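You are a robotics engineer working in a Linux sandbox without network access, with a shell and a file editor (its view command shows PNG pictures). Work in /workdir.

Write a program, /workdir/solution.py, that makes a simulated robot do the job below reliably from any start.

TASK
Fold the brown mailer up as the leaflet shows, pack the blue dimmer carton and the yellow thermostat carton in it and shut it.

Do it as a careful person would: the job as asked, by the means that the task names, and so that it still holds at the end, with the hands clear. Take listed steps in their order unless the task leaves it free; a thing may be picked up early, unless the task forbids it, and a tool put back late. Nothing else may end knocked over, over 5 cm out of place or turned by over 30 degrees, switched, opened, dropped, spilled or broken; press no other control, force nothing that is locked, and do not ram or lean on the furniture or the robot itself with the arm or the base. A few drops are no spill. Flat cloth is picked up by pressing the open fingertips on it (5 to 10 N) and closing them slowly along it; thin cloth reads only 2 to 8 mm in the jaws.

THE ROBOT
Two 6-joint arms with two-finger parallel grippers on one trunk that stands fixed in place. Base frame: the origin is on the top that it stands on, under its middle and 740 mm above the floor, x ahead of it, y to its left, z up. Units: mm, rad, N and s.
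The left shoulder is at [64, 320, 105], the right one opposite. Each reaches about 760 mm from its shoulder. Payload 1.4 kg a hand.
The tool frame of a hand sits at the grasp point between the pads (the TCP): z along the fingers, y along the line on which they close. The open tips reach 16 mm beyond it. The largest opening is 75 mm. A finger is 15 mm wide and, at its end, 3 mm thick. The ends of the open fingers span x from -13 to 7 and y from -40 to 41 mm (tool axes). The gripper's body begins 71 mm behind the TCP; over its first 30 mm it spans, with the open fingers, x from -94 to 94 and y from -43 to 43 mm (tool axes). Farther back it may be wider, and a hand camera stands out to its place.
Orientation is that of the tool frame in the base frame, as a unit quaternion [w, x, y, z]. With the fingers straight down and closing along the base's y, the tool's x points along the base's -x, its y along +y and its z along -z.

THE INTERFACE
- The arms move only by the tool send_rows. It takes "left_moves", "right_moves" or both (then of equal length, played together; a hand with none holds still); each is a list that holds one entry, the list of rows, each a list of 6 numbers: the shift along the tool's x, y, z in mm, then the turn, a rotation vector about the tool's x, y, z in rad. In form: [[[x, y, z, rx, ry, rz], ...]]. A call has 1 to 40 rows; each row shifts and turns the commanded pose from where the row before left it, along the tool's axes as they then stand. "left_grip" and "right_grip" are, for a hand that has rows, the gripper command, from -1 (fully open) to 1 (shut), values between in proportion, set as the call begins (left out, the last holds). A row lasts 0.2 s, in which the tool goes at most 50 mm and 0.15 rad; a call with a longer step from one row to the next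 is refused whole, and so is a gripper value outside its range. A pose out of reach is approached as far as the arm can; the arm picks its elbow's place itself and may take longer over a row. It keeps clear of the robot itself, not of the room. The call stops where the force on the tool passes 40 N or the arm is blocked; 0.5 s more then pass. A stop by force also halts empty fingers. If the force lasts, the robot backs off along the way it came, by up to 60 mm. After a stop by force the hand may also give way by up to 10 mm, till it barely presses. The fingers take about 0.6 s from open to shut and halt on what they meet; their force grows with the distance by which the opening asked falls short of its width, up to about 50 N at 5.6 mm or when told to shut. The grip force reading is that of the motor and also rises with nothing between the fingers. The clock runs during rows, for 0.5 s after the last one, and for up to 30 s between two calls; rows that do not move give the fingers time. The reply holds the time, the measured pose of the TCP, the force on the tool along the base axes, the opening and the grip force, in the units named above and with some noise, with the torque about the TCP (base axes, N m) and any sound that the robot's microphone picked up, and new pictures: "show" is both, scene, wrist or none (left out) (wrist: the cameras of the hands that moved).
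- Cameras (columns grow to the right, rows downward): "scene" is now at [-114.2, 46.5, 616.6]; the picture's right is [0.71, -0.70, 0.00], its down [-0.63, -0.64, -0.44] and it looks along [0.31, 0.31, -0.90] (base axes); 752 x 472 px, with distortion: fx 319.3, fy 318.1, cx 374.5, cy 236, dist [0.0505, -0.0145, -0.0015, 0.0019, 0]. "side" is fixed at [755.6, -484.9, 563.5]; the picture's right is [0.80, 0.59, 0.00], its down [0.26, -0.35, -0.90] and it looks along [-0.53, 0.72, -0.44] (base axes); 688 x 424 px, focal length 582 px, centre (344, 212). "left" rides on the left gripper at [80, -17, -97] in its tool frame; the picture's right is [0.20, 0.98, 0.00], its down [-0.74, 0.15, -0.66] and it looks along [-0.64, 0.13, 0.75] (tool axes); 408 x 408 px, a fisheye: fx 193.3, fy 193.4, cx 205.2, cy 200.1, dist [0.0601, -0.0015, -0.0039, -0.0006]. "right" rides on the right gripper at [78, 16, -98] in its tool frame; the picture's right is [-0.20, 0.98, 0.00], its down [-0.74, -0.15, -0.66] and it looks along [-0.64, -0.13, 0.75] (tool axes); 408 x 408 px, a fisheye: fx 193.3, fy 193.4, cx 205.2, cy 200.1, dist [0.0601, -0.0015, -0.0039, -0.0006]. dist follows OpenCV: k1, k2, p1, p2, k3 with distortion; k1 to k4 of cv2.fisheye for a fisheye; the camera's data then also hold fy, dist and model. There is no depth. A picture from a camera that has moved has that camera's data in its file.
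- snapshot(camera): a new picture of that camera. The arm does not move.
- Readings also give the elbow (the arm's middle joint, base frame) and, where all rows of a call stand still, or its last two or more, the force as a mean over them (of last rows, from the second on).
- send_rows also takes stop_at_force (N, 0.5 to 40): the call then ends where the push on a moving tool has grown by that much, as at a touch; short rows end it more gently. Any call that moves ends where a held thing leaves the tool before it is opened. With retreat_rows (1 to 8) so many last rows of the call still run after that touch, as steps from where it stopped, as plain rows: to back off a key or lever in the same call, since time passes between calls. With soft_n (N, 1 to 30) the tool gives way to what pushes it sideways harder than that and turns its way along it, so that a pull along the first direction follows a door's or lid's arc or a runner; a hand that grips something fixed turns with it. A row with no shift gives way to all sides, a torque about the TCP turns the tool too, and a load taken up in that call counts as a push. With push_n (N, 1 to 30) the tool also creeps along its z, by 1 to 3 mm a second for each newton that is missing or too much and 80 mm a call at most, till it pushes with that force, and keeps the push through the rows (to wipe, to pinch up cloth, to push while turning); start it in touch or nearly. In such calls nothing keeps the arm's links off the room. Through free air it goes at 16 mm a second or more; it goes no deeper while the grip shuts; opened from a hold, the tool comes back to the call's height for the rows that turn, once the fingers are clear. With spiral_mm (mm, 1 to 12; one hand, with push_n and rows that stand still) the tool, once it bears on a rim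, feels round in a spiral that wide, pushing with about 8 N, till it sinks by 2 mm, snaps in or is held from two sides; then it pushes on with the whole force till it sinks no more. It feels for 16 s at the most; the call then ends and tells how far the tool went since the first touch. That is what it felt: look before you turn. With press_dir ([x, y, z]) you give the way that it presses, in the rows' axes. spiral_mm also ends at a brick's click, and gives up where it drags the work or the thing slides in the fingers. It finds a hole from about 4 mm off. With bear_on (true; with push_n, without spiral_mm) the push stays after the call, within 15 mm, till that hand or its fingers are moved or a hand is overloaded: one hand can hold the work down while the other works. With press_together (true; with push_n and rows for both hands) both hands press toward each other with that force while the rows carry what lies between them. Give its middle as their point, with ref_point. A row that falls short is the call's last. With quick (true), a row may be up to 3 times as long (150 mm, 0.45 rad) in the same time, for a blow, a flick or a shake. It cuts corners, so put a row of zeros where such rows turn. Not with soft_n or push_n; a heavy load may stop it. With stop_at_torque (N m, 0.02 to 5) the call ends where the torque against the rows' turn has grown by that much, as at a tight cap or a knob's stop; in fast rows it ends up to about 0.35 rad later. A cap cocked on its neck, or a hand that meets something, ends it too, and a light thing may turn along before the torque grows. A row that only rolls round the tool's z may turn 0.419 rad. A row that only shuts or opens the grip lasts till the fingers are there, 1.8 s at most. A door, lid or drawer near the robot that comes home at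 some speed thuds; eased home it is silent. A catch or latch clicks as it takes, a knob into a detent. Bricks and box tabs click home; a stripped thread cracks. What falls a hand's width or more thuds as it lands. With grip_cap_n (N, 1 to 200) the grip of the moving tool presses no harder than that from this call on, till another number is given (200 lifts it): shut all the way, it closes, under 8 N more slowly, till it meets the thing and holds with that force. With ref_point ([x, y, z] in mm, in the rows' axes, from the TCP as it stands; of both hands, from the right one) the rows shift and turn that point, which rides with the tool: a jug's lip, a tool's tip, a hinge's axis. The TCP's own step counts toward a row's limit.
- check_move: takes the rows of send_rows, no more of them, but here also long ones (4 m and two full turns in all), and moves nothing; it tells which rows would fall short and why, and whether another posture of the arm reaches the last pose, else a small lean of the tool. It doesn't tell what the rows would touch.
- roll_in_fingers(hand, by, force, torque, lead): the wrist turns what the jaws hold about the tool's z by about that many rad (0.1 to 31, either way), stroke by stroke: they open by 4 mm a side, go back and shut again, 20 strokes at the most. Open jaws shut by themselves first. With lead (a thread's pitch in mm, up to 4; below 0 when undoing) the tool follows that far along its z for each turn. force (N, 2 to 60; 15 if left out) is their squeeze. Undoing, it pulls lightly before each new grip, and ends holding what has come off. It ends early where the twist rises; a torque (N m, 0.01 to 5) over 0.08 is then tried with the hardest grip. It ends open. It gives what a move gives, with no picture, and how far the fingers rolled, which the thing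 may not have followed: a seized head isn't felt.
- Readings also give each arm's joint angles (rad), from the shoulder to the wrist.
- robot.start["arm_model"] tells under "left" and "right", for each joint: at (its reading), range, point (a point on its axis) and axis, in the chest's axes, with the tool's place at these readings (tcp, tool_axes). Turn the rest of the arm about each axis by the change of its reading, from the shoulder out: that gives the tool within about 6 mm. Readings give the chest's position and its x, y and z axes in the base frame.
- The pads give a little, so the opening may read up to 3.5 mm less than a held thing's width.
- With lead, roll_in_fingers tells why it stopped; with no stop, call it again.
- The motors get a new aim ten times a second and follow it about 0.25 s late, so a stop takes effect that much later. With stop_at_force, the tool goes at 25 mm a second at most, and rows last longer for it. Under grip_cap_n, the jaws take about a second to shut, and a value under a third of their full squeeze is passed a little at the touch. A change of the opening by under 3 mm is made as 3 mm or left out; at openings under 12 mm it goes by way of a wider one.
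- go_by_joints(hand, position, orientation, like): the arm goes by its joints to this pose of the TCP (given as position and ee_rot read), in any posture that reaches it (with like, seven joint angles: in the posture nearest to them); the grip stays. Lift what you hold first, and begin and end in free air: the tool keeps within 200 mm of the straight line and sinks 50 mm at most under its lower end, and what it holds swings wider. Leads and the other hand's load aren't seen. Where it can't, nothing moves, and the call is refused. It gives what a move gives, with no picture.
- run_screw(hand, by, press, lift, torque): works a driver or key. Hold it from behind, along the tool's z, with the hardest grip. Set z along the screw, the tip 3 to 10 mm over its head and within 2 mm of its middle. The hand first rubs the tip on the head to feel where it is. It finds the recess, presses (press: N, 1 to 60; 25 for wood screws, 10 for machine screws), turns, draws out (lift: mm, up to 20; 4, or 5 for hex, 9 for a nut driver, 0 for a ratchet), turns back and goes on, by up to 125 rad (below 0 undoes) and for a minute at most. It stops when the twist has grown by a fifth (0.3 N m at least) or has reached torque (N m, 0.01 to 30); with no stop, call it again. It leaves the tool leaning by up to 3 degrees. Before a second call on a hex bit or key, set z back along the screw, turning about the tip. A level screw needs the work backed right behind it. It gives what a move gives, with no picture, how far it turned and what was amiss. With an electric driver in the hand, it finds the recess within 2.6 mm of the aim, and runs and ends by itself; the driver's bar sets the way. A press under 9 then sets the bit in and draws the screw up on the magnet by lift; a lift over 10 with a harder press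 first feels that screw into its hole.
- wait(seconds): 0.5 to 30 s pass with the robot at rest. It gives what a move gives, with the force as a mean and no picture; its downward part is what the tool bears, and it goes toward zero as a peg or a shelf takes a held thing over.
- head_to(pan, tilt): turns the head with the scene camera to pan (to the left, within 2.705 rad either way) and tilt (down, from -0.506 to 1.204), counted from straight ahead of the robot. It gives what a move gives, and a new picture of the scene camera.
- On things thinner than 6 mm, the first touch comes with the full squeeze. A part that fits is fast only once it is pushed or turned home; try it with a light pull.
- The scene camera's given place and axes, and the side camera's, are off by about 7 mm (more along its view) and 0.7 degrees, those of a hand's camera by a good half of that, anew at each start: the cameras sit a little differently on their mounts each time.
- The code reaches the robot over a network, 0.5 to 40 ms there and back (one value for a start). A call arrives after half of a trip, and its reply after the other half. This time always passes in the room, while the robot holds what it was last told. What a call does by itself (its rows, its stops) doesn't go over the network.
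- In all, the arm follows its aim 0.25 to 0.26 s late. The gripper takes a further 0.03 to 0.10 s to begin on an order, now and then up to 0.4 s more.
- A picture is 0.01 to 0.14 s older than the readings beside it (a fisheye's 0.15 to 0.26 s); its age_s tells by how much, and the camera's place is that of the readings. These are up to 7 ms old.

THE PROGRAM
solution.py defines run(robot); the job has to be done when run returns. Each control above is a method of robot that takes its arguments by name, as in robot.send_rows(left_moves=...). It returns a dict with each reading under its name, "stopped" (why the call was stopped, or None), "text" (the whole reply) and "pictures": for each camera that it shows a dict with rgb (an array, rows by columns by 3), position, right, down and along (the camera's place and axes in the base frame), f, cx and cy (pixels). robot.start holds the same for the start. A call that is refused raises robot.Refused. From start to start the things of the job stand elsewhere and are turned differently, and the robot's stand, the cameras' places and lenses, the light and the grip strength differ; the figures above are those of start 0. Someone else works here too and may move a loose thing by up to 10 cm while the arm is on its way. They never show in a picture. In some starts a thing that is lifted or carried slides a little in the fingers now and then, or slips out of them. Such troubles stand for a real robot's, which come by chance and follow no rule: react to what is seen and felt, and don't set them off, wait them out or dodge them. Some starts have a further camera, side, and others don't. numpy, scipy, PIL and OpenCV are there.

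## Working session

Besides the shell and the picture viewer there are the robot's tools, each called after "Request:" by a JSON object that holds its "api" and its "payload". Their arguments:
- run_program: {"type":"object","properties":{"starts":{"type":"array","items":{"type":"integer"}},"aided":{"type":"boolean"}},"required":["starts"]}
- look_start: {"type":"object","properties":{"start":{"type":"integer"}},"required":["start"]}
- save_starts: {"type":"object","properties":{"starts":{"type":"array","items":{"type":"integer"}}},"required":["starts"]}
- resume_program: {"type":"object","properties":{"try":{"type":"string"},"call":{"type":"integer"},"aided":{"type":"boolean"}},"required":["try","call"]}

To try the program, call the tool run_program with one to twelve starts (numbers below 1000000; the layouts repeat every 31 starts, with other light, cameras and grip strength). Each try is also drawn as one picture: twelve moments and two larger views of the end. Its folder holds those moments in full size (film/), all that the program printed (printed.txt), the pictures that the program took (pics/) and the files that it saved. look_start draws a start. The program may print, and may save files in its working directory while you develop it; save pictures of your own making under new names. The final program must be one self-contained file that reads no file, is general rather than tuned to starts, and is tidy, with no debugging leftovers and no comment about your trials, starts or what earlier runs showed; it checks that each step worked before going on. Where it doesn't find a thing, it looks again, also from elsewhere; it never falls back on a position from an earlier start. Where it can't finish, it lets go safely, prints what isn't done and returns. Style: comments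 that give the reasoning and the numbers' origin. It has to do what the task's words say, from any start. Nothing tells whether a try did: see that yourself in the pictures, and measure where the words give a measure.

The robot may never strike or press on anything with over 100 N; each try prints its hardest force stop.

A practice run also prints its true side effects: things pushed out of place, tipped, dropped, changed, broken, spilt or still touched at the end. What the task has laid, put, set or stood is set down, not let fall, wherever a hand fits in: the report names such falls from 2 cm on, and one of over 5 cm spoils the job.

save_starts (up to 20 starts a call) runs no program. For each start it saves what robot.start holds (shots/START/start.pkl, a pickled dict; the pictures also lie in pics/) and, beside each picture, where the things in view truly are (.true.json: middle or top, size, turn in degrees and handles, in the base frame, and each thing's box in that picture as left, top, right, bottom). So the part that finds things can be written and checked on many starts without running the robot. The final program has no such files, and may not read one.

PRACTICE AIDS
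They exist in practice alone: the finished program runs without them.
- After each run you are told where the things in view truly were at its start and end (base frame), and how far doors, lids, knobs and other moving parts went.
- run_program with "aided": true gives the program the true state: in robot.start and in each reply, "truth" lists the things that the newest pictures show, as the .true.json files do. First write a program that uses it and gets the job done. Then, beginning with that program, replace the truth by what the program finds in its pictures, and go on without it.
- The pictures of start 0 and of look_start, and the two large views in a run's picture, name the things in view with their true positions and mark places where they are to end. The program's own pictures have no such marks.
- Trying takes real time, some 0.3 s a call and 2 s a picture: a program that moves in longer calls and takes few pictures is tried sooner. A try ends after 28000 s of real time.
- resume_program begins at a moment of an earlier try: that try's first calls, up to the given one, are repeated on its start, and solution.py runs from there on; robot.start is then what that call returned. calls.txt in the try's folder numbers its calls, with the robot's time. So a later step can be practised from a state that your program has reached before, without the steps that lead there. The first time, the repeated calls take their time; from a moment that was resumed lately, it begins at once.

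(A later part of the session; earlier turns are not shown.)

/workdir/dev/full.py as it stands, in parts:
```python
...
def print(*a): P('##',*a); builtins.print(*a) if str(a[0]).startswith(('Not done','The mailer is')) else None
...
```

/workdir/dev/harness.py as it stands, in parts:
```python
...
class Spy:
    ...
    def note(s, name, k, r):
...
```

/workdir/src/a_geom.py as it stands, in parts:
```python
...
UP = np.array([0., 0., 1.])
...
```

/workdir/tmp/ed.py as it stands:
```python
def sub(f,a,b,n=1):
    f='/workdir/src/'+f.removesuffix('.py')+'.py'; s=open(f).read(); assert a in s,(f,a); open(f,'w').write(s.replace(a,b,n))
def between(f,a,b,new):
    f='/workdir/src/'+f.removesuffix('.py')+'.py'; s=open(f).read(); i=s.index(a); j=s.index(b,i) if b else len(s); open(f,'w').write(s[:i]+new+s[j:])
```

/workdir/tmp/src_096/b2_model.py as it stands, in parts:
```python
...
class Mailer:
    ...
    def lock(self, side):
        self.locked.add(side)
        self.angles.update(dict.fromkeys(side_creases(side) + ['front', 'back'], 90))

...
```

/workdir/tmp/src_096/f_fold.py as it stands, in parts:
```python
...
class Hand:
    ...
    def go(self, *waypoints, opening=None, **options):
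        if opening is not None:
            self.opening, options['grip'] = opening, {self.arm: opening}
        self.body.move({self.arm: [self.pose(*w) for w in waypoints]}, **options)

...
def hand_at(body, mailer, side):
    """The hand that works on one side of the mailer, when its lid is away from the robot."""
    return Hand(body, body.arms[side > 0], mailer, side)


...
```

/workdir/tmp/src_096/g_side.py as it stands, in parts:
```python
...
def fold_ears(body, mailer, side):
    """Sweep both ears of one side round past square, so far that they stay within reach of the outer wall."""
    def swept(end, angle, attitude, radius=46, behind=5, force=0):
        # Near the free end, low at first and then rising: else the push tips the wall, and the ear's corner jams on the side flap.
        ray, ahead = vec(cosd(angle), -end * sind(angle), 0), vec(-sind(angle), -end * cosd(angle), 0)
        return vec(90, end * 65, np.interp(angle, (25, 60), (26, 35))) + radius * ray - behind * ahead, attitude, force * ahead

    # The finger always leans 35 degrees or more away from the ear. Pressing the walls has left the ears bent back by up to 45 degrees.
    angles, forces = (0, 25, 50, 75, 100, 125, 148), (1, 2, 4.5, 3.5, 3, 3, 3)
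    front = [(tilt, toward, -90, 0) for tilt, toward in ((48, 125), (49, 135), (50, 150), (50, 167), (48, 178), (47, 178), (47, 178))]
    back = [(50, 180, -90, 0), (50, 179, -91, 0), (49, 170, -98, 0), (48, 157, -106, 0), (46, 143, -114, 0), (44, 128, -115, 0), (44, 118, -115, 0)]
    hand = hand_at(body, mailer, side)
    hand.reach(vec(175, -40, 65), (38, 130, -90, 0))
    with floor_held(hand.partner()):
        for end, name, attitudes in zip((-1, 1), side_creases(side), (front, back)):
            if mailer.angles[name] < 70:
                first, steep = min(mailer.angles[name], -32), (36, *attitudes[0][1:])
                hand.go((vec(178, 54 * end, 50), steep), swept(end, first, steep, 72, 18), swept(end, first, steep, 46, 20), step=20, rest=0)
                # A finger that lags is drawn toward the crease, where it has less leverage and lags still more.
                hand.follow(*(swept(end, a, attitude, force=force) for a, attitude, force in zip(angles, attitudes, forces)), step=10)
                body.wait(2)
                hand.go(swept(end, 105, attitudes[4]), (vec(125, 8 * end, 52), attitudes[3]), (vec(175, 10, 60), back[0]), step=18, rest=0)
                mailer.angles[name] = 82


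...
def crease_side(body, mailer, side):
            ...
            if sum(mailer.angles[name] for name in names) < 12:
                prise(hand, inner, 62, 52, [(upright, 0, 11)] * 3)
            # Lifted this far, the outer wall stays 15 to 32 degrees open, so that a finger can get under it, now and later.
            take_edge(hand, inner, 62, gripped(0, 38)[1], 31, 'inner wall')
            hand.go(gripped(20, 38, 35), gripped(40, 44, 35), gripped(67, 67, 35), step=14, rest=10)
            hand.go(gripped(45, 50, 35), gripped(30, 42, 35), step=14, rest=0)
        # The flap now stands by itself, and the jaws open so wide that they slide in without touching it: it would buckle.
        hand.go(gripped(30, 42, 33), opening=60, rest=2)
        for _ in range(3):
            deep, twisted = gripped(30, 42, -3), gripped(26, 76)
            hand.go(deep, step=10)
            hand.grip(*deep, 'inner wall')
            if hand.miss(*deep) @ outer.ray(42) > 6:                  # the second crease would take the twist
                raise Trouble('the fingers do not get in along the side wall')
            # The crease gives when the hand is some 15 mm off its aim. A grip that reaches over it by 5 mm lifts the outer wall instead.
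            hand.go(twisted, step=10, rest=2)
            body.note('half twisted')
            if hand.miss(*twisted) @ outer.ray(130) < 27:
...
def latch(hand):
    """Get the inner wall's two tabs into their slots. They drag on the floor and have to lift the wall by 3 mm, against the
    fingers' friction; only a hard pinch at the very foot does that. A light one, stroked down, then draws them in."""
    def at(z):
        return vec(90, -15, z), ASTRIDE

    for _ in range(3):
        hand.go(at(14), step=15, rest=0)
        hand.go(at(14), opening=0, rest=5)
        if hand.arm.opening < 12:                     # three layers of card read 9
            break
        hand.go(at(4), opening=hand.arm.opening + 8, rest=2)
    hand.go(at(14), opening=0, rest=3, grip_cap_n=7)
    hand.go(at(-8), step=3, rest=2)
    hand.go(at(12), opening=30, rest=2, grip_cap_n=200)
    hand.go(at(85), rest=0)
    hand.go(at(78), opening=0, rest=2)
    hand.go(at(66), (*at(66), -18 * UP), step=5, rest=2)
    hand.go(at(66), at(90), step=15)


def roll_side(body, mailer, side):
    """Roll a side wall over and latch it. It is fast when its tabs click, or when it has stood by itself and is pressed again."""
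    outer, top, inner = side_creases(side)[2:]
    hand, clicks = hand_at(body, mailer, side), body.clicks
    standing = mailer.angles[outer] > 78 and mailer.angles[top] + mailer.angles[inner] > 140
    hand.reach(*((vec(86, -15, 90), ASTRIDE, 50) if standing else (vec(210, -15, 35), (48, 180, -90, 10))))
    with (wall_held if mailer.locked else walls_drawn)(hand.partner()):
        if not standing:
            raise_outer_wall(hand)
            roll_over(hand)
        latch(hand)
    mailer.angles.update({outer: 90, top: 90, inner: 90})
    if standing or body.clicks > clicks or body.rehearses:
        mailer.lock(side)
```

```bash
cd /workdir; cat > tmp/t24.py <<'E'
import pickle,sys,cv2,numpy as np
L=pickle.load(open('runs/096_start148/log.pkl','rb'))
ims=[]
for e in L:
    if e['n'] in (282,321,345,377,386) and 'scene' in e['reply'].get('pictures',{}):
        im=e['reply']['pictures']['scene']['rgb'][20:220,270:520]; ims.append(cv2.resize(im,None,fx=3,fy=3,interpolation=cv2.INTER_CUBIC))
        print(e['n'],[(t['name'][13:],t['now']) for t in e['reply']['truth'] if 'now' in t])
cv2.imwrite('tmp/a.png',np.vstack([np.hstack(ims[:2]),np.hstack(ims[2:4])])[...,::-1])
for e in L:
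    if e['n']==345: print([t for t in e['reply']['truth'] if 'left' in t['name']])
E
python3 tmp/t24.py; for r in 094_start65 095_start109 095_start115 095_start95 096_start153; do echo $r; grep -A3 "== .*roll" runs/$r/out.txt | cut -c1-170 | grep -v "^   [0-9]* t\|^--\|plan"; done | head -60
```

```text
282 [('left inner wall', 17.0), ('right inner wall', 10.2), ('left wall top', 68.3), ('right wall top', 72.0), ('left outer wall', 15.7), ('right outer wall', 13.7), ('left front ear', 86.9), ('left lid wing', -0.9), ('right front ear', 85.8), ('right lid wing', 1.0), ('left back ear', 83.5)]
321 [('right inner wall', 10.2), ('right wall top', 71.5), ('right outer wall', 13.8), ('right front ear', 86.0), ('right lid wing', 1.0), ('right back ear', 81.2), ('left wall top', 69.9), ('left front ear', 89.5), ('left lid wing', -0.9), ('left outer wall', 89.7), ('left inner wall', 106.3)]
345 [('right inner wall', 10.2), ('right wall top', 71.3), ('right outer wall', 13.8), ('right front ear', 85.9), ('right lid wing', 0.9), ('right back ear', 81.1), ('left lid wing', -0.9), ('left wall top', 69.7), ('left front ear', 89.6), ('left outer wall', 89.8), ('left inner wall', 108.0)]
377 [('right front ear', 89.5), ('right wall top', 94.7), ('right outer wall', 89.6), ('right lid wing', 0.9), ('right inner wall', 85.6), ('right back ear', 89.5), ('left wall top', 69.7), ('left lid wing', -0.8), ('left front ear', 89.6), ('left outer wall', 89.8), ('left inner wall', 108.3)]
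386 [('left lid wing', -0.8), ('right wall top', 94.7), ('left wall top', 69.7), ('right lid wing', 0.9), ('right front ear', 89.5), ('right outer wall', 89.6), ('left front ear', 89.6), ('left outer wall', 89.8), ('right inner wall', 85.6), ('left inner wall', 108.1), ('right back ear', 89.5)]
[{'name': 'brown mailer left lid wing', 'centre': [375.0, 82.0, 123.0], 'handles': [[375.0, 105.0, 135.0]], 'moves': 'turns', 'axis': [0.02, 0.0, 1.0], 'pivot': [375.0, 59.0, 120.0], 'now': -0.9, 'shut_open': [90.0, 0.0]}, {'name': 'brown mailer left wall top', 'centre': [316.0, 65.0, 66.0], 'moves': 'turns', 'axis': [1.0, 0.04, 0.0], 'pivot': [316.0, 68.0, 65.0], 'now': 69.7, 'shut_open': [90.0, 0.0]}, {'name': 'brown mailer left front ear', 'centre': [284.0, 63.0, 31.0], 'handles': [[304.0, 64.0, 27.0]], 'moves': 'turns', 'axis': [-0.02, 0.0, -1.0], 'pivot': [257.0, 62.0, 34.0], 'now': 89.6, 'shut_open': [90.0, 0.0]}, {'name': 'brown mailer left outer wall', 'centre': [316.0, 68.0, 33.0], 'moves': 'turns', 'axis': [1.0, 0.04, 0.0], 'pivot': [316.0, 68.0, 2.0], 'now': 89.8, 'shut_open': [90.0, 0.0]}, {'name': 'brown mailer left inner wall', 'centre': [316.0, 60.0, 36.0], 'handles': [[316.0, 59.0, 13.0]], 'moves': 'turns', 'axis': [1.0, 0.04, 0.0], 'pivot': [316.0, 62.0, 67.0], 'now': 108.0, 'shut_open': [90.0, 0.0]}]
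094_start65
== 319 t773 roll the left side wall over #1
327       gripped ears: l [-209.4   -4.9   36.7] e[-0.4  1.2  1.7] F[-0.3 -0.1  0.7] w0 r [92.9  8.8 20.8] e[-0.9 -0.6  0.5] F[ 1.6 -0.3 -1. ] w20 | M[333.0, -22.0] -90.0
329       drawn: l [-208.2   -9.6   36.6] e[-0.3  1.1  1.6] F[-0.4 -0.3  0.7] w0 r [91.2 10.3  9.2] e[-3.4  0.2 13. ] F[ 1.6 -1.6  8.7] w2 | M[334.0, -21.0] -91.0 t0 bw=8
== 367 t873 roll the left side wall over #2
375       gripped ears: l [-87.1  -6.5  88.5] e[-0.3 -0.6 -1.5] F[-1.  -1.  -0.4] w50 r [91.2  9.3 19.5] e[1.8 0.9 0. ] F[ 1.3 -0.3 -0.6] w14 | M[293.0, 0.0] -91.0 t0 fw=
377       drawn: l [-85.1  -7.8  88.5] e[-0.2 -0.5 -1.5] F[-1.3 -1.1 -0.5] w50 r [84.6  8.9 15.1] e[-7.   5.1 19.7] F[ 0.9 -3.1 12.7] w3 | M[296.0, 2.0] -90.0 t0 fw=86 lb
== 391 t926 roll the right side wall over #1
399       outer up: l [-92.6  -4.2  34.7] e[18.8 29.4 26.2] F[1.9 1.6 9.8] w9 r [94.4 -7.9 56.7] e[ 3.4 -0.3 -5.1] F[ 2.8  0.8 -0.9] w0 | M[294.0, -3.0] -92.0 t1 fw=88 lb
402       up: l [-91.6  -4.6  34.7] e[17.3 29.  26.2] F[ 0.7  1.7 10.8] w9 r [80.  -8.1 62.7] e[ 6.5  1.9 -4.7] F[ 4.9 -1.  -0.4] w40 | M[296.0, 0.0] -91.0 t1 fw=88 lbe=9
095_start109
== 555 t1378 roll the left side wall over #1
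563       gripped ears: l [-212.5  -11.4   38. ] e[-1.3 -0.7  3. ] F[-0.5  0.   0.9] w0 r [91.8  9.2 20.1] e[ 1.5 -0.1  1.3] F[ 1.8 -1.  -0.4] w20 | M[304.0, 12.0] -90.0 
565       drawn: l [-211.4  -13.5   38. ] e[-1.2 -0.8  3. ] F[-0.4 -0.1  1.1] w0 r [90.5  8.3  7.6] e[-0.8  1.1 12.8] F[-0.3 -0.8  8.6] w2 | M[306.0, 13.0] -90.0 t0 bw=90
== 594 t1456 roll the left side wall over #2
602       gripped ears: l [-88.6  -9.8  89.5] e[-1.7 -0.6 -0.5] F[-1.2 -0.6 -0.4] w50 r [89.3  4.9 19.9] e[-0.4 -0.7 -0.1] F[ 0.9  0.3 -0.3] w18 | M[310.0, -4.0] -89.0 t0
604       drawn: l [-86.3 -15.5  89.6] e[-1.6 -0.7 -0.4] F[-1.1 -0.8 -0.1] w50 r [87.2  6.3 14.1] e[-4.4  3.1 18.1] F[ 0.4 -2.8 13.5] w2 | M[314.0, -2.0] -90.0 t0 fw=91 l
== 618 t1509 roll the right side wall over #1
626       outer up: l [-91.9  -8.2  32.9] e[20.2 26.4 24. ] F[ 0.5 -1.   9.6] w8 r [ 95.2 -14.   56.2] e[ 4.7 -1.6 -5.4] F[ 2.4  0.4 -1. ] w0 | M[314.0, -3.0] -90.0 t0 fw
629       up: l [-92.   -8.2  32.9] e[20.1 26.4 24. ] F[ 0.9 -1.   9.5] w8 r [ 78.7 -12.8  60.2] e[ 8.4 -1.1 -6.8] F[ 4.6 -0.5  1. ] w40 | M[314.0, -3.0] -90.0 t0 fw=91 l
095_start115
== 418 t984 roll the right side wall over #1
426       gripped ears: l [-90.4   4.5  19.8] e[2.3 0.2 1.1] F[-0.8 -0.3  0.1] w20 r [210.9 -14.1  34.6] e[-1.  -0.9 -0.4] F[-0.5 -0.1  0.8] w0 | M[299.0, 79.0] -82.0 t0 
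428       drawn: l [-88.4   7.5   9.5] e[ 4.2  1.6 14.8] F[-0.4 -2.1 14.8] w2 r [210.7 -17.9  34.6] e[-1.  -0.9 -0.4] F[-0.4  0.1  0.8] w0 | M[299.0, 79.0] -81.0 t0 bw=60
== 447 t1046 roll the right side wall over #2
455       gripped ears: l [-91.1   2.8  20.1] e[ 0.9  0.5 -0.3] F[-1.9 -1.  -0.5] w12 r [214.7 -13.3  33.6] e[ 2.2 -0.6 -1.4] F[0.7 0.1 0.9] w0 | M[302.0, 84.0] -82.0 t0 
457       drawn: l [-90.2   5.7  15.6] e[ 7.7  9.6 19.2] F[-1.7 -2.4 14.9] w2 r [208.8 -19.6  33.6] e[ 2.2 -0.7 -1.4] F[ 0.4 -0.   0.9] w0 | M[309.0, 79.0] -82.0 t1 bw=53
== 485 t1132 roll the right side wall over #3
493       gripped ears: l [-88.6   3.7  21.4] e[4.1 1.3 0.5] F[-0.1  0.3 -0.3] w20 r [214.5 -12.6  35.8] e[3.  1.1 0.8] F[0.4 0.1 0.8] w0 | M[338.0, 83.0] -90.0 t0 bw=51 
495       drawn: l [-88.7   5.    9.8] e[ 4.   2.5 12.9] F[-0.3 -1.8 11.8] w2 r [214.5 -12.7  35.8] e[3.  1.  0.8] F[0.6 0.4 0.6] w0 | M[338.0, 83.0] -90.0 t0 bw=51 fw=92
== 514 t1194 roll the right side wall over #4
522       gripped ears: l [-89.1   4.   20.6] e[2.6 1.1 0.5] F[-0.5 -0.1  0.1] w21 r [212.8 -11.3  35.3] e[1.  1.7 0.3] F[ 0.3 -0.7  0.6] w0 | M[342.0, 91.0] -90.0 t0 bw=
524       drawn: l [-88.4   5.8  12.5] e[ 3.2  4.  16.5] F[-1.1 -3.3 13.8] w2 r [212.8 -12.4  35.3] e[1.  1.6 0.3] F[ 0.4 -0.7  0.3] w0 | M[343.0, 91.0] -90.0 t0 bw=54 fw
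== 552 t1282 roll the right side wall over #5
560       gripped ears: l [-90.3   4.9  20.7] e[ 2.6  1.6 -0.3] F[-1.4 -0.1 -0.4] w20 r [213.3 -16.3  34.7] e[ 0.4 -2.4 -0.3] F[-0.5 -1.5  0.5] w0 | M[298.0, 63.0] -70.0 
562       drawn: l [-87.3   5.3  11.1] e[ 5.7  1.9 14.1] F[-0.5 -1.  13.6] w2 r [213.2 -16.3  34.7] e[ 0.3 -2.4 -0.3] F[-0.5 -1.2  0.1] w0 | M[298.0, 63.0] -70.0 t0 bw=54
095_start95
== 320 t766 roll the right side wall over #1
328       gripped ears: l [-91.5   5.   19.3] e[-0.3 -2.3 -0.7] F[-0.4  0.1 -0.6] w11 r [210.8 -13.1  33.9] e[ 1.2  0.3 -1.1] F[0.9 0.5 0.6] w0 | M[294.0, 0.0] -90.0 t0 b
330       drawn: l [-91.    4.3  17.4] e[ 4.2  3.7 21.4] F[-0.4 -2.1 15.4] w2 r [207.  -14.6  33.9] e[ 1.1  0.2 -1.1] F[0.9 0.3 0.5] w0 | M[299.0, -4.0] -91.0 t0 bw=84 fw
== 362 t847 roll the right side wall over #2
370       gripped ears: l [-88.7   4.8  20. ] e[ 0.6 -0.2  0.3] F[-2.5 -1.  -0.9] w20 r [ 90.9 -16.6  89.1] e[ 4.2 -2.7 -0.9] F[ 1.8 -0.9 -0.5] w50 | M[305.0, 3.0] -90.0 
372       drawn: l [-88.9   5.3  12.5] e[ 2.5  0.3 16.8] F[ 1.1 -1.1 13.4] w2 r [ 88.8 -16.6  89.2] e[ 4.1 -2.7 -0.8] F[ 1.4 -0.8 -0.3] w50 | M[305.0, 1.0] -90.0 t0 fw=91
== 386 t901 roll the left side wall over #1
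394       outer up: l [-95.6 -15.4  56.5] e[-3.5 -0.4 -4.9] F[-2.9  1.6 -0.8] w0 r [ 91.6 -11.7  33.5] e[-19.3  22.9  24.1] F[-1.6  0.8 11.2] w9 | M[303.0, 14.0] -91.0 t1
397       up: l [-80.8 -15.5  60.5] e[-8.8 -1.3 -6.2] F[-6.4 -2.1  2.1] w40 r [ 91.7 -11.6  33.5] e[-19.2  23.   24.1] F[-1.2  0.1 12. ] w9 | M[303.0, 14.0] -91.0 t0 fw=9
096_start153
== 297 t688 roll the left side wall over #1
333 t770 seen [326.  -9.] -91 d0.000 s1.00 e[2.5 1.2] -0.2 f90 b87 fe+89 be+84 o+11 t+43(68) i+43(14) fe-89 be-88 o-91 t-93(70) i-85(109)
== 333 t770 roll the left side wall over #2
  ~~ call 351 roll the left side wall over: heard: click, click
357 t824 seen [326. -19.] -91 d0.000 s1.00 e[2.4 0. ] -0.3 f89 b90 fe+90 be+85 o+10 t+48(68) i+39(14) L[-1]
== 357 t824 roll the right side wall over #1
  !! call 374 roll the right side wall over: stopped in row 2 (right hand): the held thing left the tool; the commanded pose is now the measured one
  ~~ call 382 roll the right side wall over: heard: click, click
```

View /workdir/tmp/a.png

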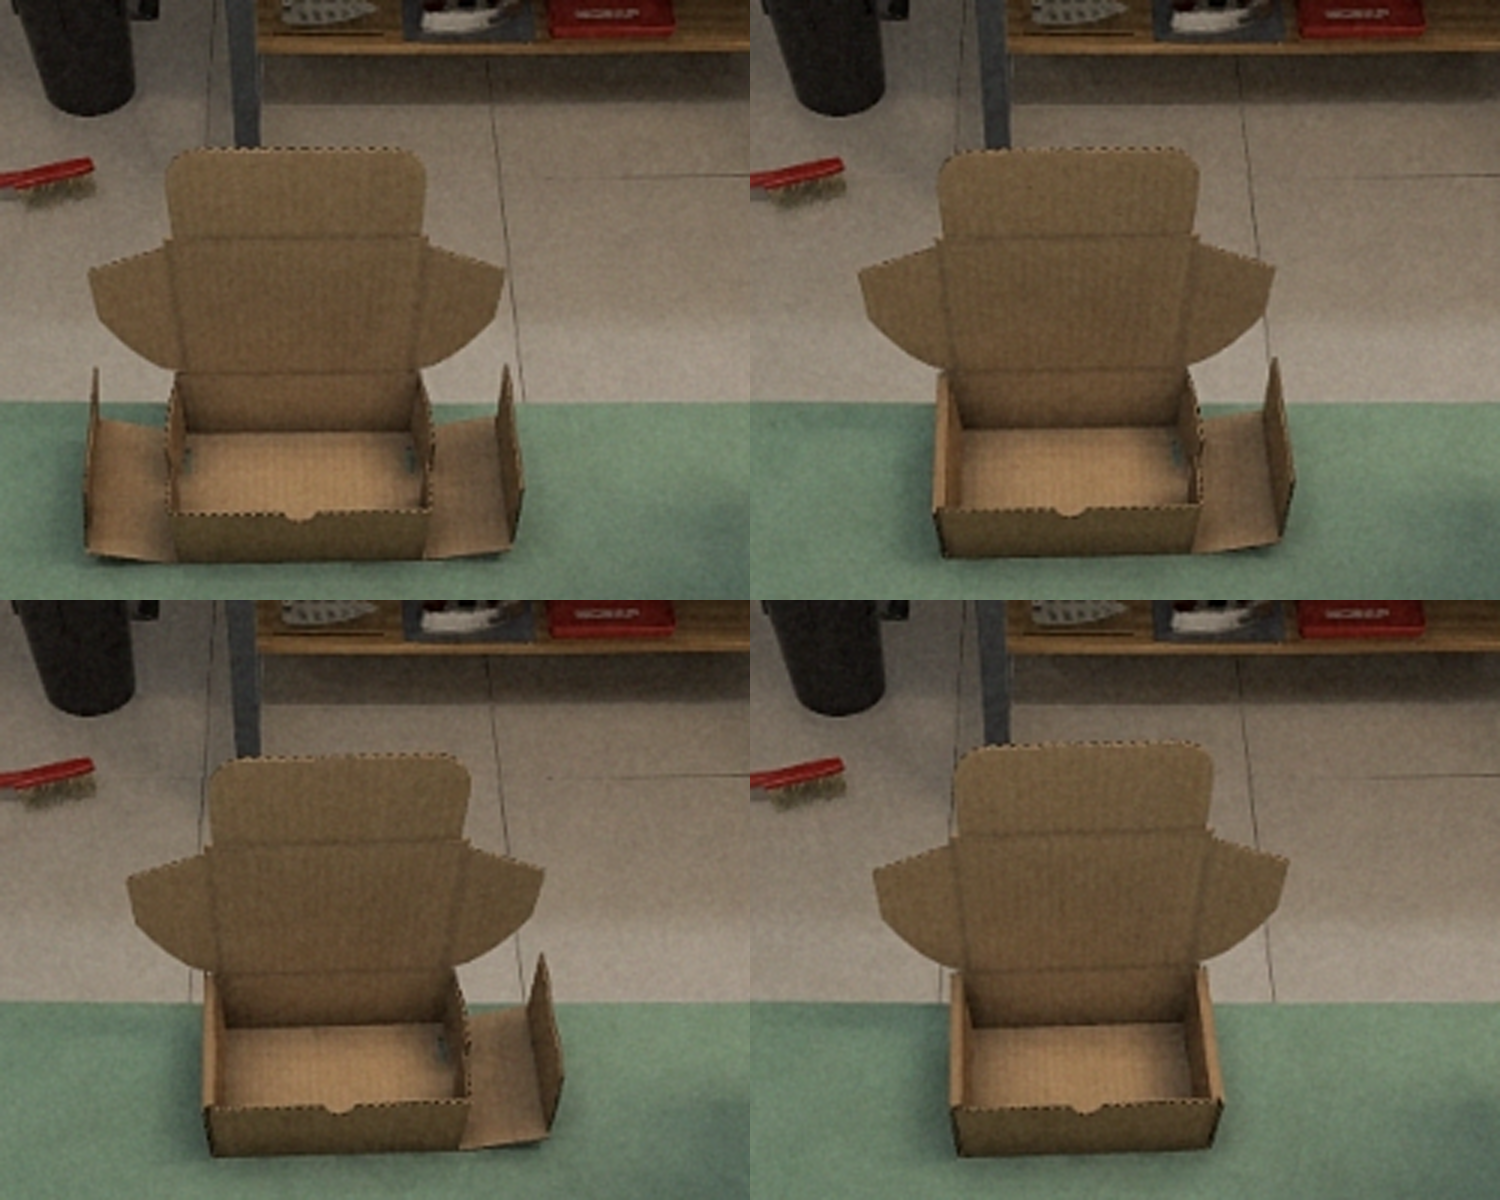

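```bash
cd /workdir; cat > tmp/e2.py <<'E'
import sys; sys.path.insert(0,'/workdir/tmp')
from ed import *
between('g_side','''    for _ in range(3):
        hand.go(at(14), step=15, rest=0)''','''    hand.go(at(12), opening=30, rest=2, grip_cap_n=200)''','''    for squeeze, push in ((7, 4), (7, 12), (11, 16), (4, 8)):            # the push has to make both pads slide
        for _ in range(3):
            hand.go(at(14), step=15, rest=0)
            hand.go(at(14), opening=0, rest=5, grip_cap_n=200)
            if hand.arm.opening < 12:                 # three layers of card read 9
                break
            hand.go(at(4), opening=hand.arm.opening + 8, rest=2)
        hand.go(at(14), opening=0, rest=3, grip_cap_n=squeeze)
        hand.go(at(-8), (*at(-8), -push * UP), step=3, rest=2)
        hand.body.note('stroked')
        if hand.body.clicks:
            break
        hand.go(at(14), opening=16, rest=2)
''')
sub('g_side','''"""Roll a side wall over and latch it. It is fast when its tabs click, or when it has stood by itself and is pressed again."""''','''"""Roll a side wall over and latch it. Only the click tells that it is fast: with its tabs on the floor it looks the same."""''')
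sub('g_side','''    hand, clicks = hand_at(body, mailer, side), body.clicks
''','''    hand = hand_at(body, mailer, side)
''')
sub('g_side','''    if standing or body.clicks > clicks or body.rehearses:
        mailer.lock(side)''','''    if body.clicks or body.rehearses:
        body.clicks = 0
        mailer.lock(side)''')
E
cat tmp/ed.py; python3 tmp/e2.py; sed -n '/^def latch/,/^def roll_side/p' src/g_side.py; cat > tmp/t25.py <<'E'
import re,sys,glob
for d in sorted(glob.glob('/workdir/runs/'+sys.argv[1])):
    for l in open(d+'/out.txt'):
        if l.startswith('==') and 'tuck the lid' in l: print('\n'+d[-8:],l.split()[1],l.split()[-1],end=' ')
        m=re.match(r'\d+ +(seated|wedge \d+ \d+|let go)( \[.*?\])?: .*r \[(.*?)\].*\| M.*? t(\d+) (.*)',l)
        if m:
            H=dict(x.split('=') for x in m[5].split())
            miss=','.join(f'{float(x):.0f}' for x in m[2].strip(' []').split()) if m[2] else ''
            p=','.join(f'{float(x):.0f}' for x in m[3].split())
            print(f"|{H.get('l',0)}/{H.get('tf',0)} {miss or p}"+(f' T{m[4]}' if int(m[4])>2 else ''),end=' ')
E
python3 tmp/t25.py '09[56]*'
```

```text
def sub(f,a,b,n=1):
    f='/workdir/src/'+f.removesuffix('.py')+'.py'; s=open(f).read(); assert a in s,(f,a); open(f,'w').write(s.replace(a,b,n))
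def between(f,a,b,new):
    f='/workdir/src/'+f.removesuffix('.py')+'.py'; s=open(f).read(); i=s.index(a); j=s.index(b,i) if b else len(s); open(f,'w').write(s[:i]+new+s[j:])
def latch(hand):
    """Get the inner wall's two tabs into their slots. They drag on the floor and have to lift the wall by 3 mm, against the
    fingers' friction; only a hard pinch at the very foot does that. A light one, stroked down, then draws them in."""
    def at(z):
        return vec(90, -15, z), ASTRIDE

    for squeeze, push in ((7, 4), (7, 12), (11, 16), (4, 8)):            # the push has to make both pads slide
        for _ in range(3):
            hand.go(at(14), step=15, rest=0)
            hand.go(at(14), opening=0, rest=5, grip_cap_n=200)
            if hand.arm.opening < 12:                 # three layers of card read 9
                break
            hand.go(at(4), opening=hand.arm.opening + 8, rest=2)
        hand.go(at(14), opening=0, rest=3, grip_cap_n=squeeze)
        hand.go(at(-8), (*at(-8), -push * UP), step=3, rest=2)
        hand.body.note('stroked')
        if hand.body.clicks:
            break
        hand.go(at(14), opening=16, rest=2)
    hand.go(at(12), opening=30, rest=2, grip_cap_n=200)
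    hand.go(at(85), rest=0)
    hand.go(at(78), opening=0, rest=2)
    hand.go(at(66), (*at(66), -18 * UP), step=5, rest=2)
    hand.go(at(66), at(90), step=15)


def roll_side(body, mailer, side):

start100 511 #1 |38/64 -3,-16,143 |42/79 -2,2,6 |48/102 -1,2,7 |53/115 -4,-1,9 |62/115 -4,-1,7 |65/114 -4,1,10 |67/115 -5,2,11 |65/104 -4,-35,89 
start103 456 #1 |38/64 1,-11,143 |44/80 -0,4,3 |50/101 -1,3,6 |56/115 -3,-1,6 |66/115 -3,-2,3 |72/113 -4,2,5 |75/109 -4,1,5 |73/102 2,-35,84 
start105 542 #1 |42/70 -2,-23,134 |46/85 -1,3,5 |46/103 -1,3,7 |50/115 -3,1,8 |58/115 -3,1,9 |63/115 -4,2,12 |66/115 -5,3,15 |64/104 -4,-33,93 
start106 548 #1 |38/64 1,-15,143 |44/79 -1,2,5 |48/101 -1,2,7 |53/115 -4,1,9 |62/115 -4,-0,8 |67/114 -4,1,10 |71/108 -4,-1,10 |70/103 2,-35,87 
start109 757 #1 |37/63 -2,-11,146 |47/67 -3,6,9 |58/68 -4,-0,12 |55/62 -4,22,20 |63/62 -5,21,24 |74/62 -5,18,23 |76/62 -5,18,24 |84/61 -5,-9,98 
start109 774 #2 |67/61 -2,-27,115 |67/61 -2,8,6 |71/61 -5,2,7 |64/61 -2,17,14 |69/61 -2,19,18 |76/61 -2,18,20 |80/61 -2,17,20 |84/60 -6,-8,98 
start109 791 #3 |60/62 4,-29,116 |67/62 -0,6,4 |73/62 -0,-0,3 |69/62 0,13,8 |70/62 1,18,15 |78/62 2,18,17 |82/62 2,18,18 |85/59 -3,-11,98 
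start109 808 #4 |58/62 1,-34,115 |68/62 1,6,3 |74/62 -1,1,2 |78/62 -2,-7,-2 |82/62 -2,-6,-2 |86/55 -3,-3,4 |86/52 -7,-2,9 |86/52 -10,-36,90 
start109 825 #5 |60/60 4,-32,114 |71/60 0,5,2 |76/60 -1,-0,2 |80/60 -2,-7,-2 |82/60 -2,-6,-2 |86/56 -1,-3,2 |87/51 -4,-0,7 |86/51 -8,-35,89 
start110 466 #1 |36/63 -1,-12,145 |44/76 -4,3,6 |49/99 -3,2,6 |53/115 -5,-1,9 |63/115 -5,-1,7 |68/113 -6,0,9 |71/106 -6,-1,10 |70/103 1,-35,84 
_start94 473 #1 |36/63 -1,-13,146 |43/78 -2,3,7 |47/99 -2,2,9 |52/115 -3,-1,9 |61/115 -3,-1,7 |64/114 -4,1,10 |66/115 -6,3,13 |64/104 -2,-33,89 
_start95 512 #1 |38/65 -3,-14,142 |45/80 -2,2,3 |50/101 -2,1,4 |52/115 -5,-0,8 |58/115 -7,-0,8 |63/114 -8,2,12 |67/115 -9,3,14 |64/104 -6,-36,91 
_start97 465 #1 |40/66 1,-17,139 |43/82 -1,3,3 |47/102 -1,3,6 |52/115 -2,-1,7 |59/115 -4,0,7 |66/111 -5,2,11 |67/113 -6,4,14 |64/104 -1,-33,91 
_start99 461 #1 |38/63 -1,-15,144 |43/81 -2,2,5 |48/101 -1,2,6 |53/115 -4,-1,8 |61/115 -4,-1,8 |67/114 -5,2,10 |70/112 -5,1,10 |69/104 -0,-35,86 
start142 469 #1 |38/63 0,-10,145 |48/67 -4,6,9 |57/62 -7,14,18 |53/61 -4,23,22 |60/61 -4,24,26 |71/61 -4,22,25 |75/61 -4,20,26 |84/60 -3,-6,98 
start142 486 #2 |55/60 2,-32,121 |64/61 -1,7,7 |69/61 -1,8,10 |60/61 1,18,16 |67/61 1,19,18 |75/61 -0,17,20 |79/61 -1,17,21 |84/61 -2,-11,98 
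start142 503 #3 |56/61 2,-33,119 |64/62 -1,6,8 |71/62 -3,2,9 |63/61 -0,16,16 |67/61 -0,18,19 |75/61 -0,18,21 |80/61 -1,17,20 |84/60 -1,-11,97 
start142 520 #4 |58/62 2,-34,116 |68/62 -1,5,3 |74/62 -3,-1,4 |66/61 2,15,12 |69/61 2,17,15 |77/61 3,16,16 |81/61 3,16,16 |85/58 -1,-16,95 
start142 537 #5 |58/63 3,-39,114 |68/63 -1,3,3 |75/62 -2,-2,4 |72/62 3,10,7 |72/62 4,15,11 |79/61 4,15,12 |83/61 4,14,12 |85/56 -1,-19,92 
start143 468 #1 |38/66 -2,-13,142 |44/77 -4,4,7 |51/99 -4,2,7 |52/115 -7,0,10 |58/115 -8,0,11 |62/115 -9,2,12 |64/115 -10,3,16 |62/105 -5,-32,92 
start143 485 #2 
start143 493 #3 
start143 501 #4 |37/65 0,-4,148 |51/71 -4,6,4 |58/88 -3,-1,6 |62/101 -4,-5,7 |69/108 -7,-3,4 |76/106 -6,-1,3 |79/102 -6,-2,3 |77/99 2,-34,81 
start144 479 #1 |39/66 1,-13,141 |43/80 -3,4,5 |49/102 -2,3,6 |52/115 -4,-2,7 |60/115 -5,-2,7 |66/111 -7,2,9 |67/114 -6,4,13 |64/104 -2,-32,90 
start146 539 #1 |35/62 0,-8,148 |44/77 -2,5,7 |49/100 -1,3,9 |53/115 -4,0,11 |62/115 -5,-1,9 |70/113 -5,-0,7 |72/110 -5,-1,9 |72/102 3,-35,85 
start148 478 #1 |14/77 14,4,159 |11/98 -7,12,13 |11/114 -9,14,19 |19/115 -7,9,22 |22/115 -13,10,38 T6 |22/115 -20,13,52 T10 |22/115 -23,14,60 T11 |20/91 14,22,126 
start150 495 #1 |37/64 0,-10,145 |44/76 -1,4,9 |51/99 -2,1,8 |54/115 -4,-0,12 |62/115 -4,-1,11 |65/113 -5,1,11 |67/115 -5,2,14 |65/104 -2,-32,91 
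start151 518 #1 |40/69 -2,-17,138 |43/82 -1,4,5 |46/104 -1,5,5 |50/115 -3,2,8 |59/115 -4,2,7 |66/110 -6,3,11 |70/108 -6,2,11 |69/103 -2,-32,87 
start152 476 #1 |41/65 2,-11,140 |42/74 -0,1,5 |45/89 0,1,7 |47/101 -0,1,10 |54/101 -1,2,12 |61/98 -4,3,15 |66/94 -5,2,15 |66/78 2,-33,101 
start152 493 #2 |46/64 1,-24,131 |51/75 -0,3,2 |53/97 1,1,4 |59/115 0,-2,2 |68/115 0,-1,1 |74/112 -1,1,2 |78/107 -1,-0,2 |76/100 -0,-35,83 
start153 506 #1 |38/64 -1,-13,143 |47/74 -4,5,6 |53/95 -4,0,8 |57/112 -7,-2,10 |59/115 -9,0,9 |63/115 -8,3,12 |66/115 -9,4,15 |64/105 -6,-33,92 
start154 528 #1 |40/66 1,-16,140 |44/78 -2,4,6 |49/100 -2,3,8 |52/115 -6,0,10 |60/115 -7,-0,9 |63/115 -8,3,12 |65/115 -8,5,16 |63/105 -2,-33,92 
start154 545 #2 |40/64 1,-12,142 |51/69 -4,7,6 |61/77 -4,-1,7 |66/88 -7,-6,7 |74/87 -8,-6,7 |80/81 -8,-3,8 |82/78 -8,-2,10 |77/77 3,-45,84 
start154 562 #3 |53/68 2,-30,120 |59/78 -0,4,3 |61/98 -0,1,3 |61/114 -1,-1,2 |67/114 -2,-0,3 |75/109 -1,0,2 |77/106 -2,0,3 |76/101 3,-35,82 
```

```bash
cd /workdir; python3 tmp/lg.py 096_start143 455 500 | grep -v "^[0-9]* t[0-9]* [a-z]* *|  *$" | cut -c1-190; cut -c1-200 runs/096_start143/out.txt | awk '/lower the lid/{f=1} f' | grep -v "^[0-9]*       " | head -24
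```

```text
455 t1060  | l -46,63,119 e0,-2,3 F-1,-6,0 w7 g41 | r 45,62,117 e-1,-4,1 F1,-1,0 w7 g34 | M=292,2,-91 rfe=90 rwt=82 riw=97 row=90 fw=90 rbe=90 lfe=90 bw=90 low=90 liw=98 rlw=172 lwt=81 l=-2 
457 t1067  | l -47,54,116 e-1,0,-0 F-1,4,0 w36 | r 46,55,115 e0,-1,-1 F1,5,-0 w36 | M=296,2,-91 rlw=146 llw=143  
458 t1069  | l -123,50,116 e0,-2,0 F2,-2,-1 w36 | r 129,50,115 e-1,-1,-1 F-1,-2,1 w36 | M=302,4,-90 rlw=104 llw=102  
459 t1073  | l=-1  
462 t1087  | r 7,79,205 e0,-1,3 F-1,2,4 w0 |   
464 t1093  | r 10,-8,132 e-12,7,20 F0,1,2 w0 | M=306,17,-89 bw=91 rlw=103 l=51 tf=62 llw=101  
465 t1099  | r 10,-9,126 e-9,6,16 F-1,1,3 w0 | l=54  
466 t1102  | r 13,22,186 e-1,0,-1 F2,-2,-1 w0 | M=302,15,-90 l=31  
469 t1115  | l -39,93,72 e-2,-2,1 F-1,-2,-2 w0 |   
471 t1118  | l -16,69,46 e0,-1,-0 F0,2,-0 w0 |   
472 t1123  | r 22,-1,167 e0,0,-0 F1,-2,-0 w72 |   
473 t1125  | r -2,-13,142 e-3,-1,2 F-1,2,1 w72 | M=302,16,-90 l=38 tf=66  
474 t1126  | l -15,66,46 e0,5,1 F0,1,0 w0 | r -2,-12,137 e-3,-6,4 F-2,3,3 w64 | l=44 tf=77  
475 t1128  | l -15,65,46 e0,11,1 F0,2,-0 w0 | r -2,-14,126 e-4,-13,1 F0,-1,3 w53 | l=51 tf=99  
476 t1129  | l -15,65,47 e0,16,1 F-1,2,-0 w0 | r -4,-17,121 e-8,-16,1 F-2,-1,4 w41 | M=304,17,-91 l=52 tf=115  
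477 t1131  | r -5,-23,109 e-10,-14,2 F-1,-2,4 w41 | l=58  
478 t1133  | l -14,66,46 e1,14,1 F0,5,1 w0 | r -6,-26,98 e-11,-9,5 F-1,-1,3 w41 | l=62  
479 t1134  | l -15,66,47 e1,12,1 F0,3,-0 w0 | r -6,-28,96 e-11,-6,11 F1,-1,4 w39 g4 | M=305,17,-91 l=64  
480 t1139 wait | M=305,18,-91  
481 t1141  | l -13,70,48 e1,0,2 F0,1,-0 w0 | r -5,-32,92 e-10,2,11 F-2,0,1 w54 | M=307,17,-90 l=62 tf=105  
482 t1143  | l -84,94,106 e0,-1,0 F-1,-2,-1 w0 | r 27,-51,121 e-6,2,6 F-4,4,3 w54 | M=303,6,-89 fw=89 l=53 tf=79  
483 t1149  | M=338,-14,-70 bw=90 l=30 tf=65  
486 t1161  | l -36,95,73 e-2,0,2 F-2,-2,-1 w0 |   
488 t1164  | l -14,71,50 e0,1,4 F0,1,1 w0 |   
489 t1165  | l -14,71,50 e0,0,0 F0,0,-1 w0 |   
490 t1166  | l -14,78,50 e0,1,-0 F-1,-1,-0 w20 | M=332,-16,-70  
491 t1168  | l -54,90,90 e0,-1,-3 F0,0,-2 w20 | M=331,-16,-69  
494 t1180  | l -34,97,72 e-2,2,1 F-1,0,0 w0 |   
496 t1183  | l -13,71,49 e0,1,3 F-1,1,1 w0 |   
497 t1184  | l -14,72,49 e-1,1,-0 F-1,-2,-1 w0 |   
498 t1186  | l -14,79,49 e-1,1,-0 F0,0,-0 w20 | M=325,-20,-68 lwt=82 l=31  
499 t1187  | l -55,92,88 e0,0,-4 F1,0,-1 w20 |   
   plan lower the lid: here 0.34 cpu120
== 461 t1079 lower the lid #1
   463 t1088 seen [309.   4.] -90 d0.002 s0.85 e[ 6.8 -0.2] 0.3
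468 t1107 seen [308.  16.] -89 d0.005 s0.81 e[6.  0.6] 0.7 f89 b89 l35 t60 w+99(103) w-119(101) L[-1, 1]
== 468 t1107 tuck the lid in #1
   470 t1116 seen [308.  15.] -89 d0.002 s0.79 e[6.3 0.3] 0.5
485 t1154 seen [344. -13.] -70 d0.001 s0.82 e[6.2 1.1] -0.2 f89 b91 l30 t64 w+105 w-101 L[-1, 1]
== 485 t1154 tuck the lid in #2
   487 t1162 seen [344. -13.] -70 d0.000 s0.80 e[6.1 0.6] -0.3
## the right hand has no way to [353. -33. 173.]
493 t1173 seen [338. -15.] -69 d0.001 s0.81 e[6.6 0.6] -0.4 f90 b91 l30 t65 w+105 w-101 L[-1, 1]
== 493 t1173 tuck the lid in #3
   495 t1181 seen [338. -16.] -70 d0.000 s0.80 e[7.5 0.2] -0.7
## the right hand has no way to [348. -36. 173.]
501 t1192 seen [331. -19.] -68 d0.001 s0.81 e[5.7 1.3] -0.1 f90 b92 l30 t66 w+110(103) w-101 L[-1, 1]
== 501 t1192 tuck the lid in #4
   503 t1200 seen [331. -19.] -69 d0.002 s0.80 e[6.1 1.2] -0.6
518 t1235 seen [336. -16.] -68 d0.000 s1.00 e[6.2 1.1] 0.1 f89 b92 l75 t-20 w+110(103) w-109(101) L[-1, 1]
== 518 t1235 press the lid shut #1
   520 t1243 seen [336. -16.] -68 d0.000 s0.94 e[5.8 0.9] 0.1
525 t1261 seen [335. -15.] -68 d0.000 s1.00 e[5.3 1.6] -0.0 f90 b92 l87 t87 w+110(103) w-110(101) L[-1, 1]
## The mailer is folded, packed and shut.
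calls 525 t 1261.1 cpu 142 07:37:31
```

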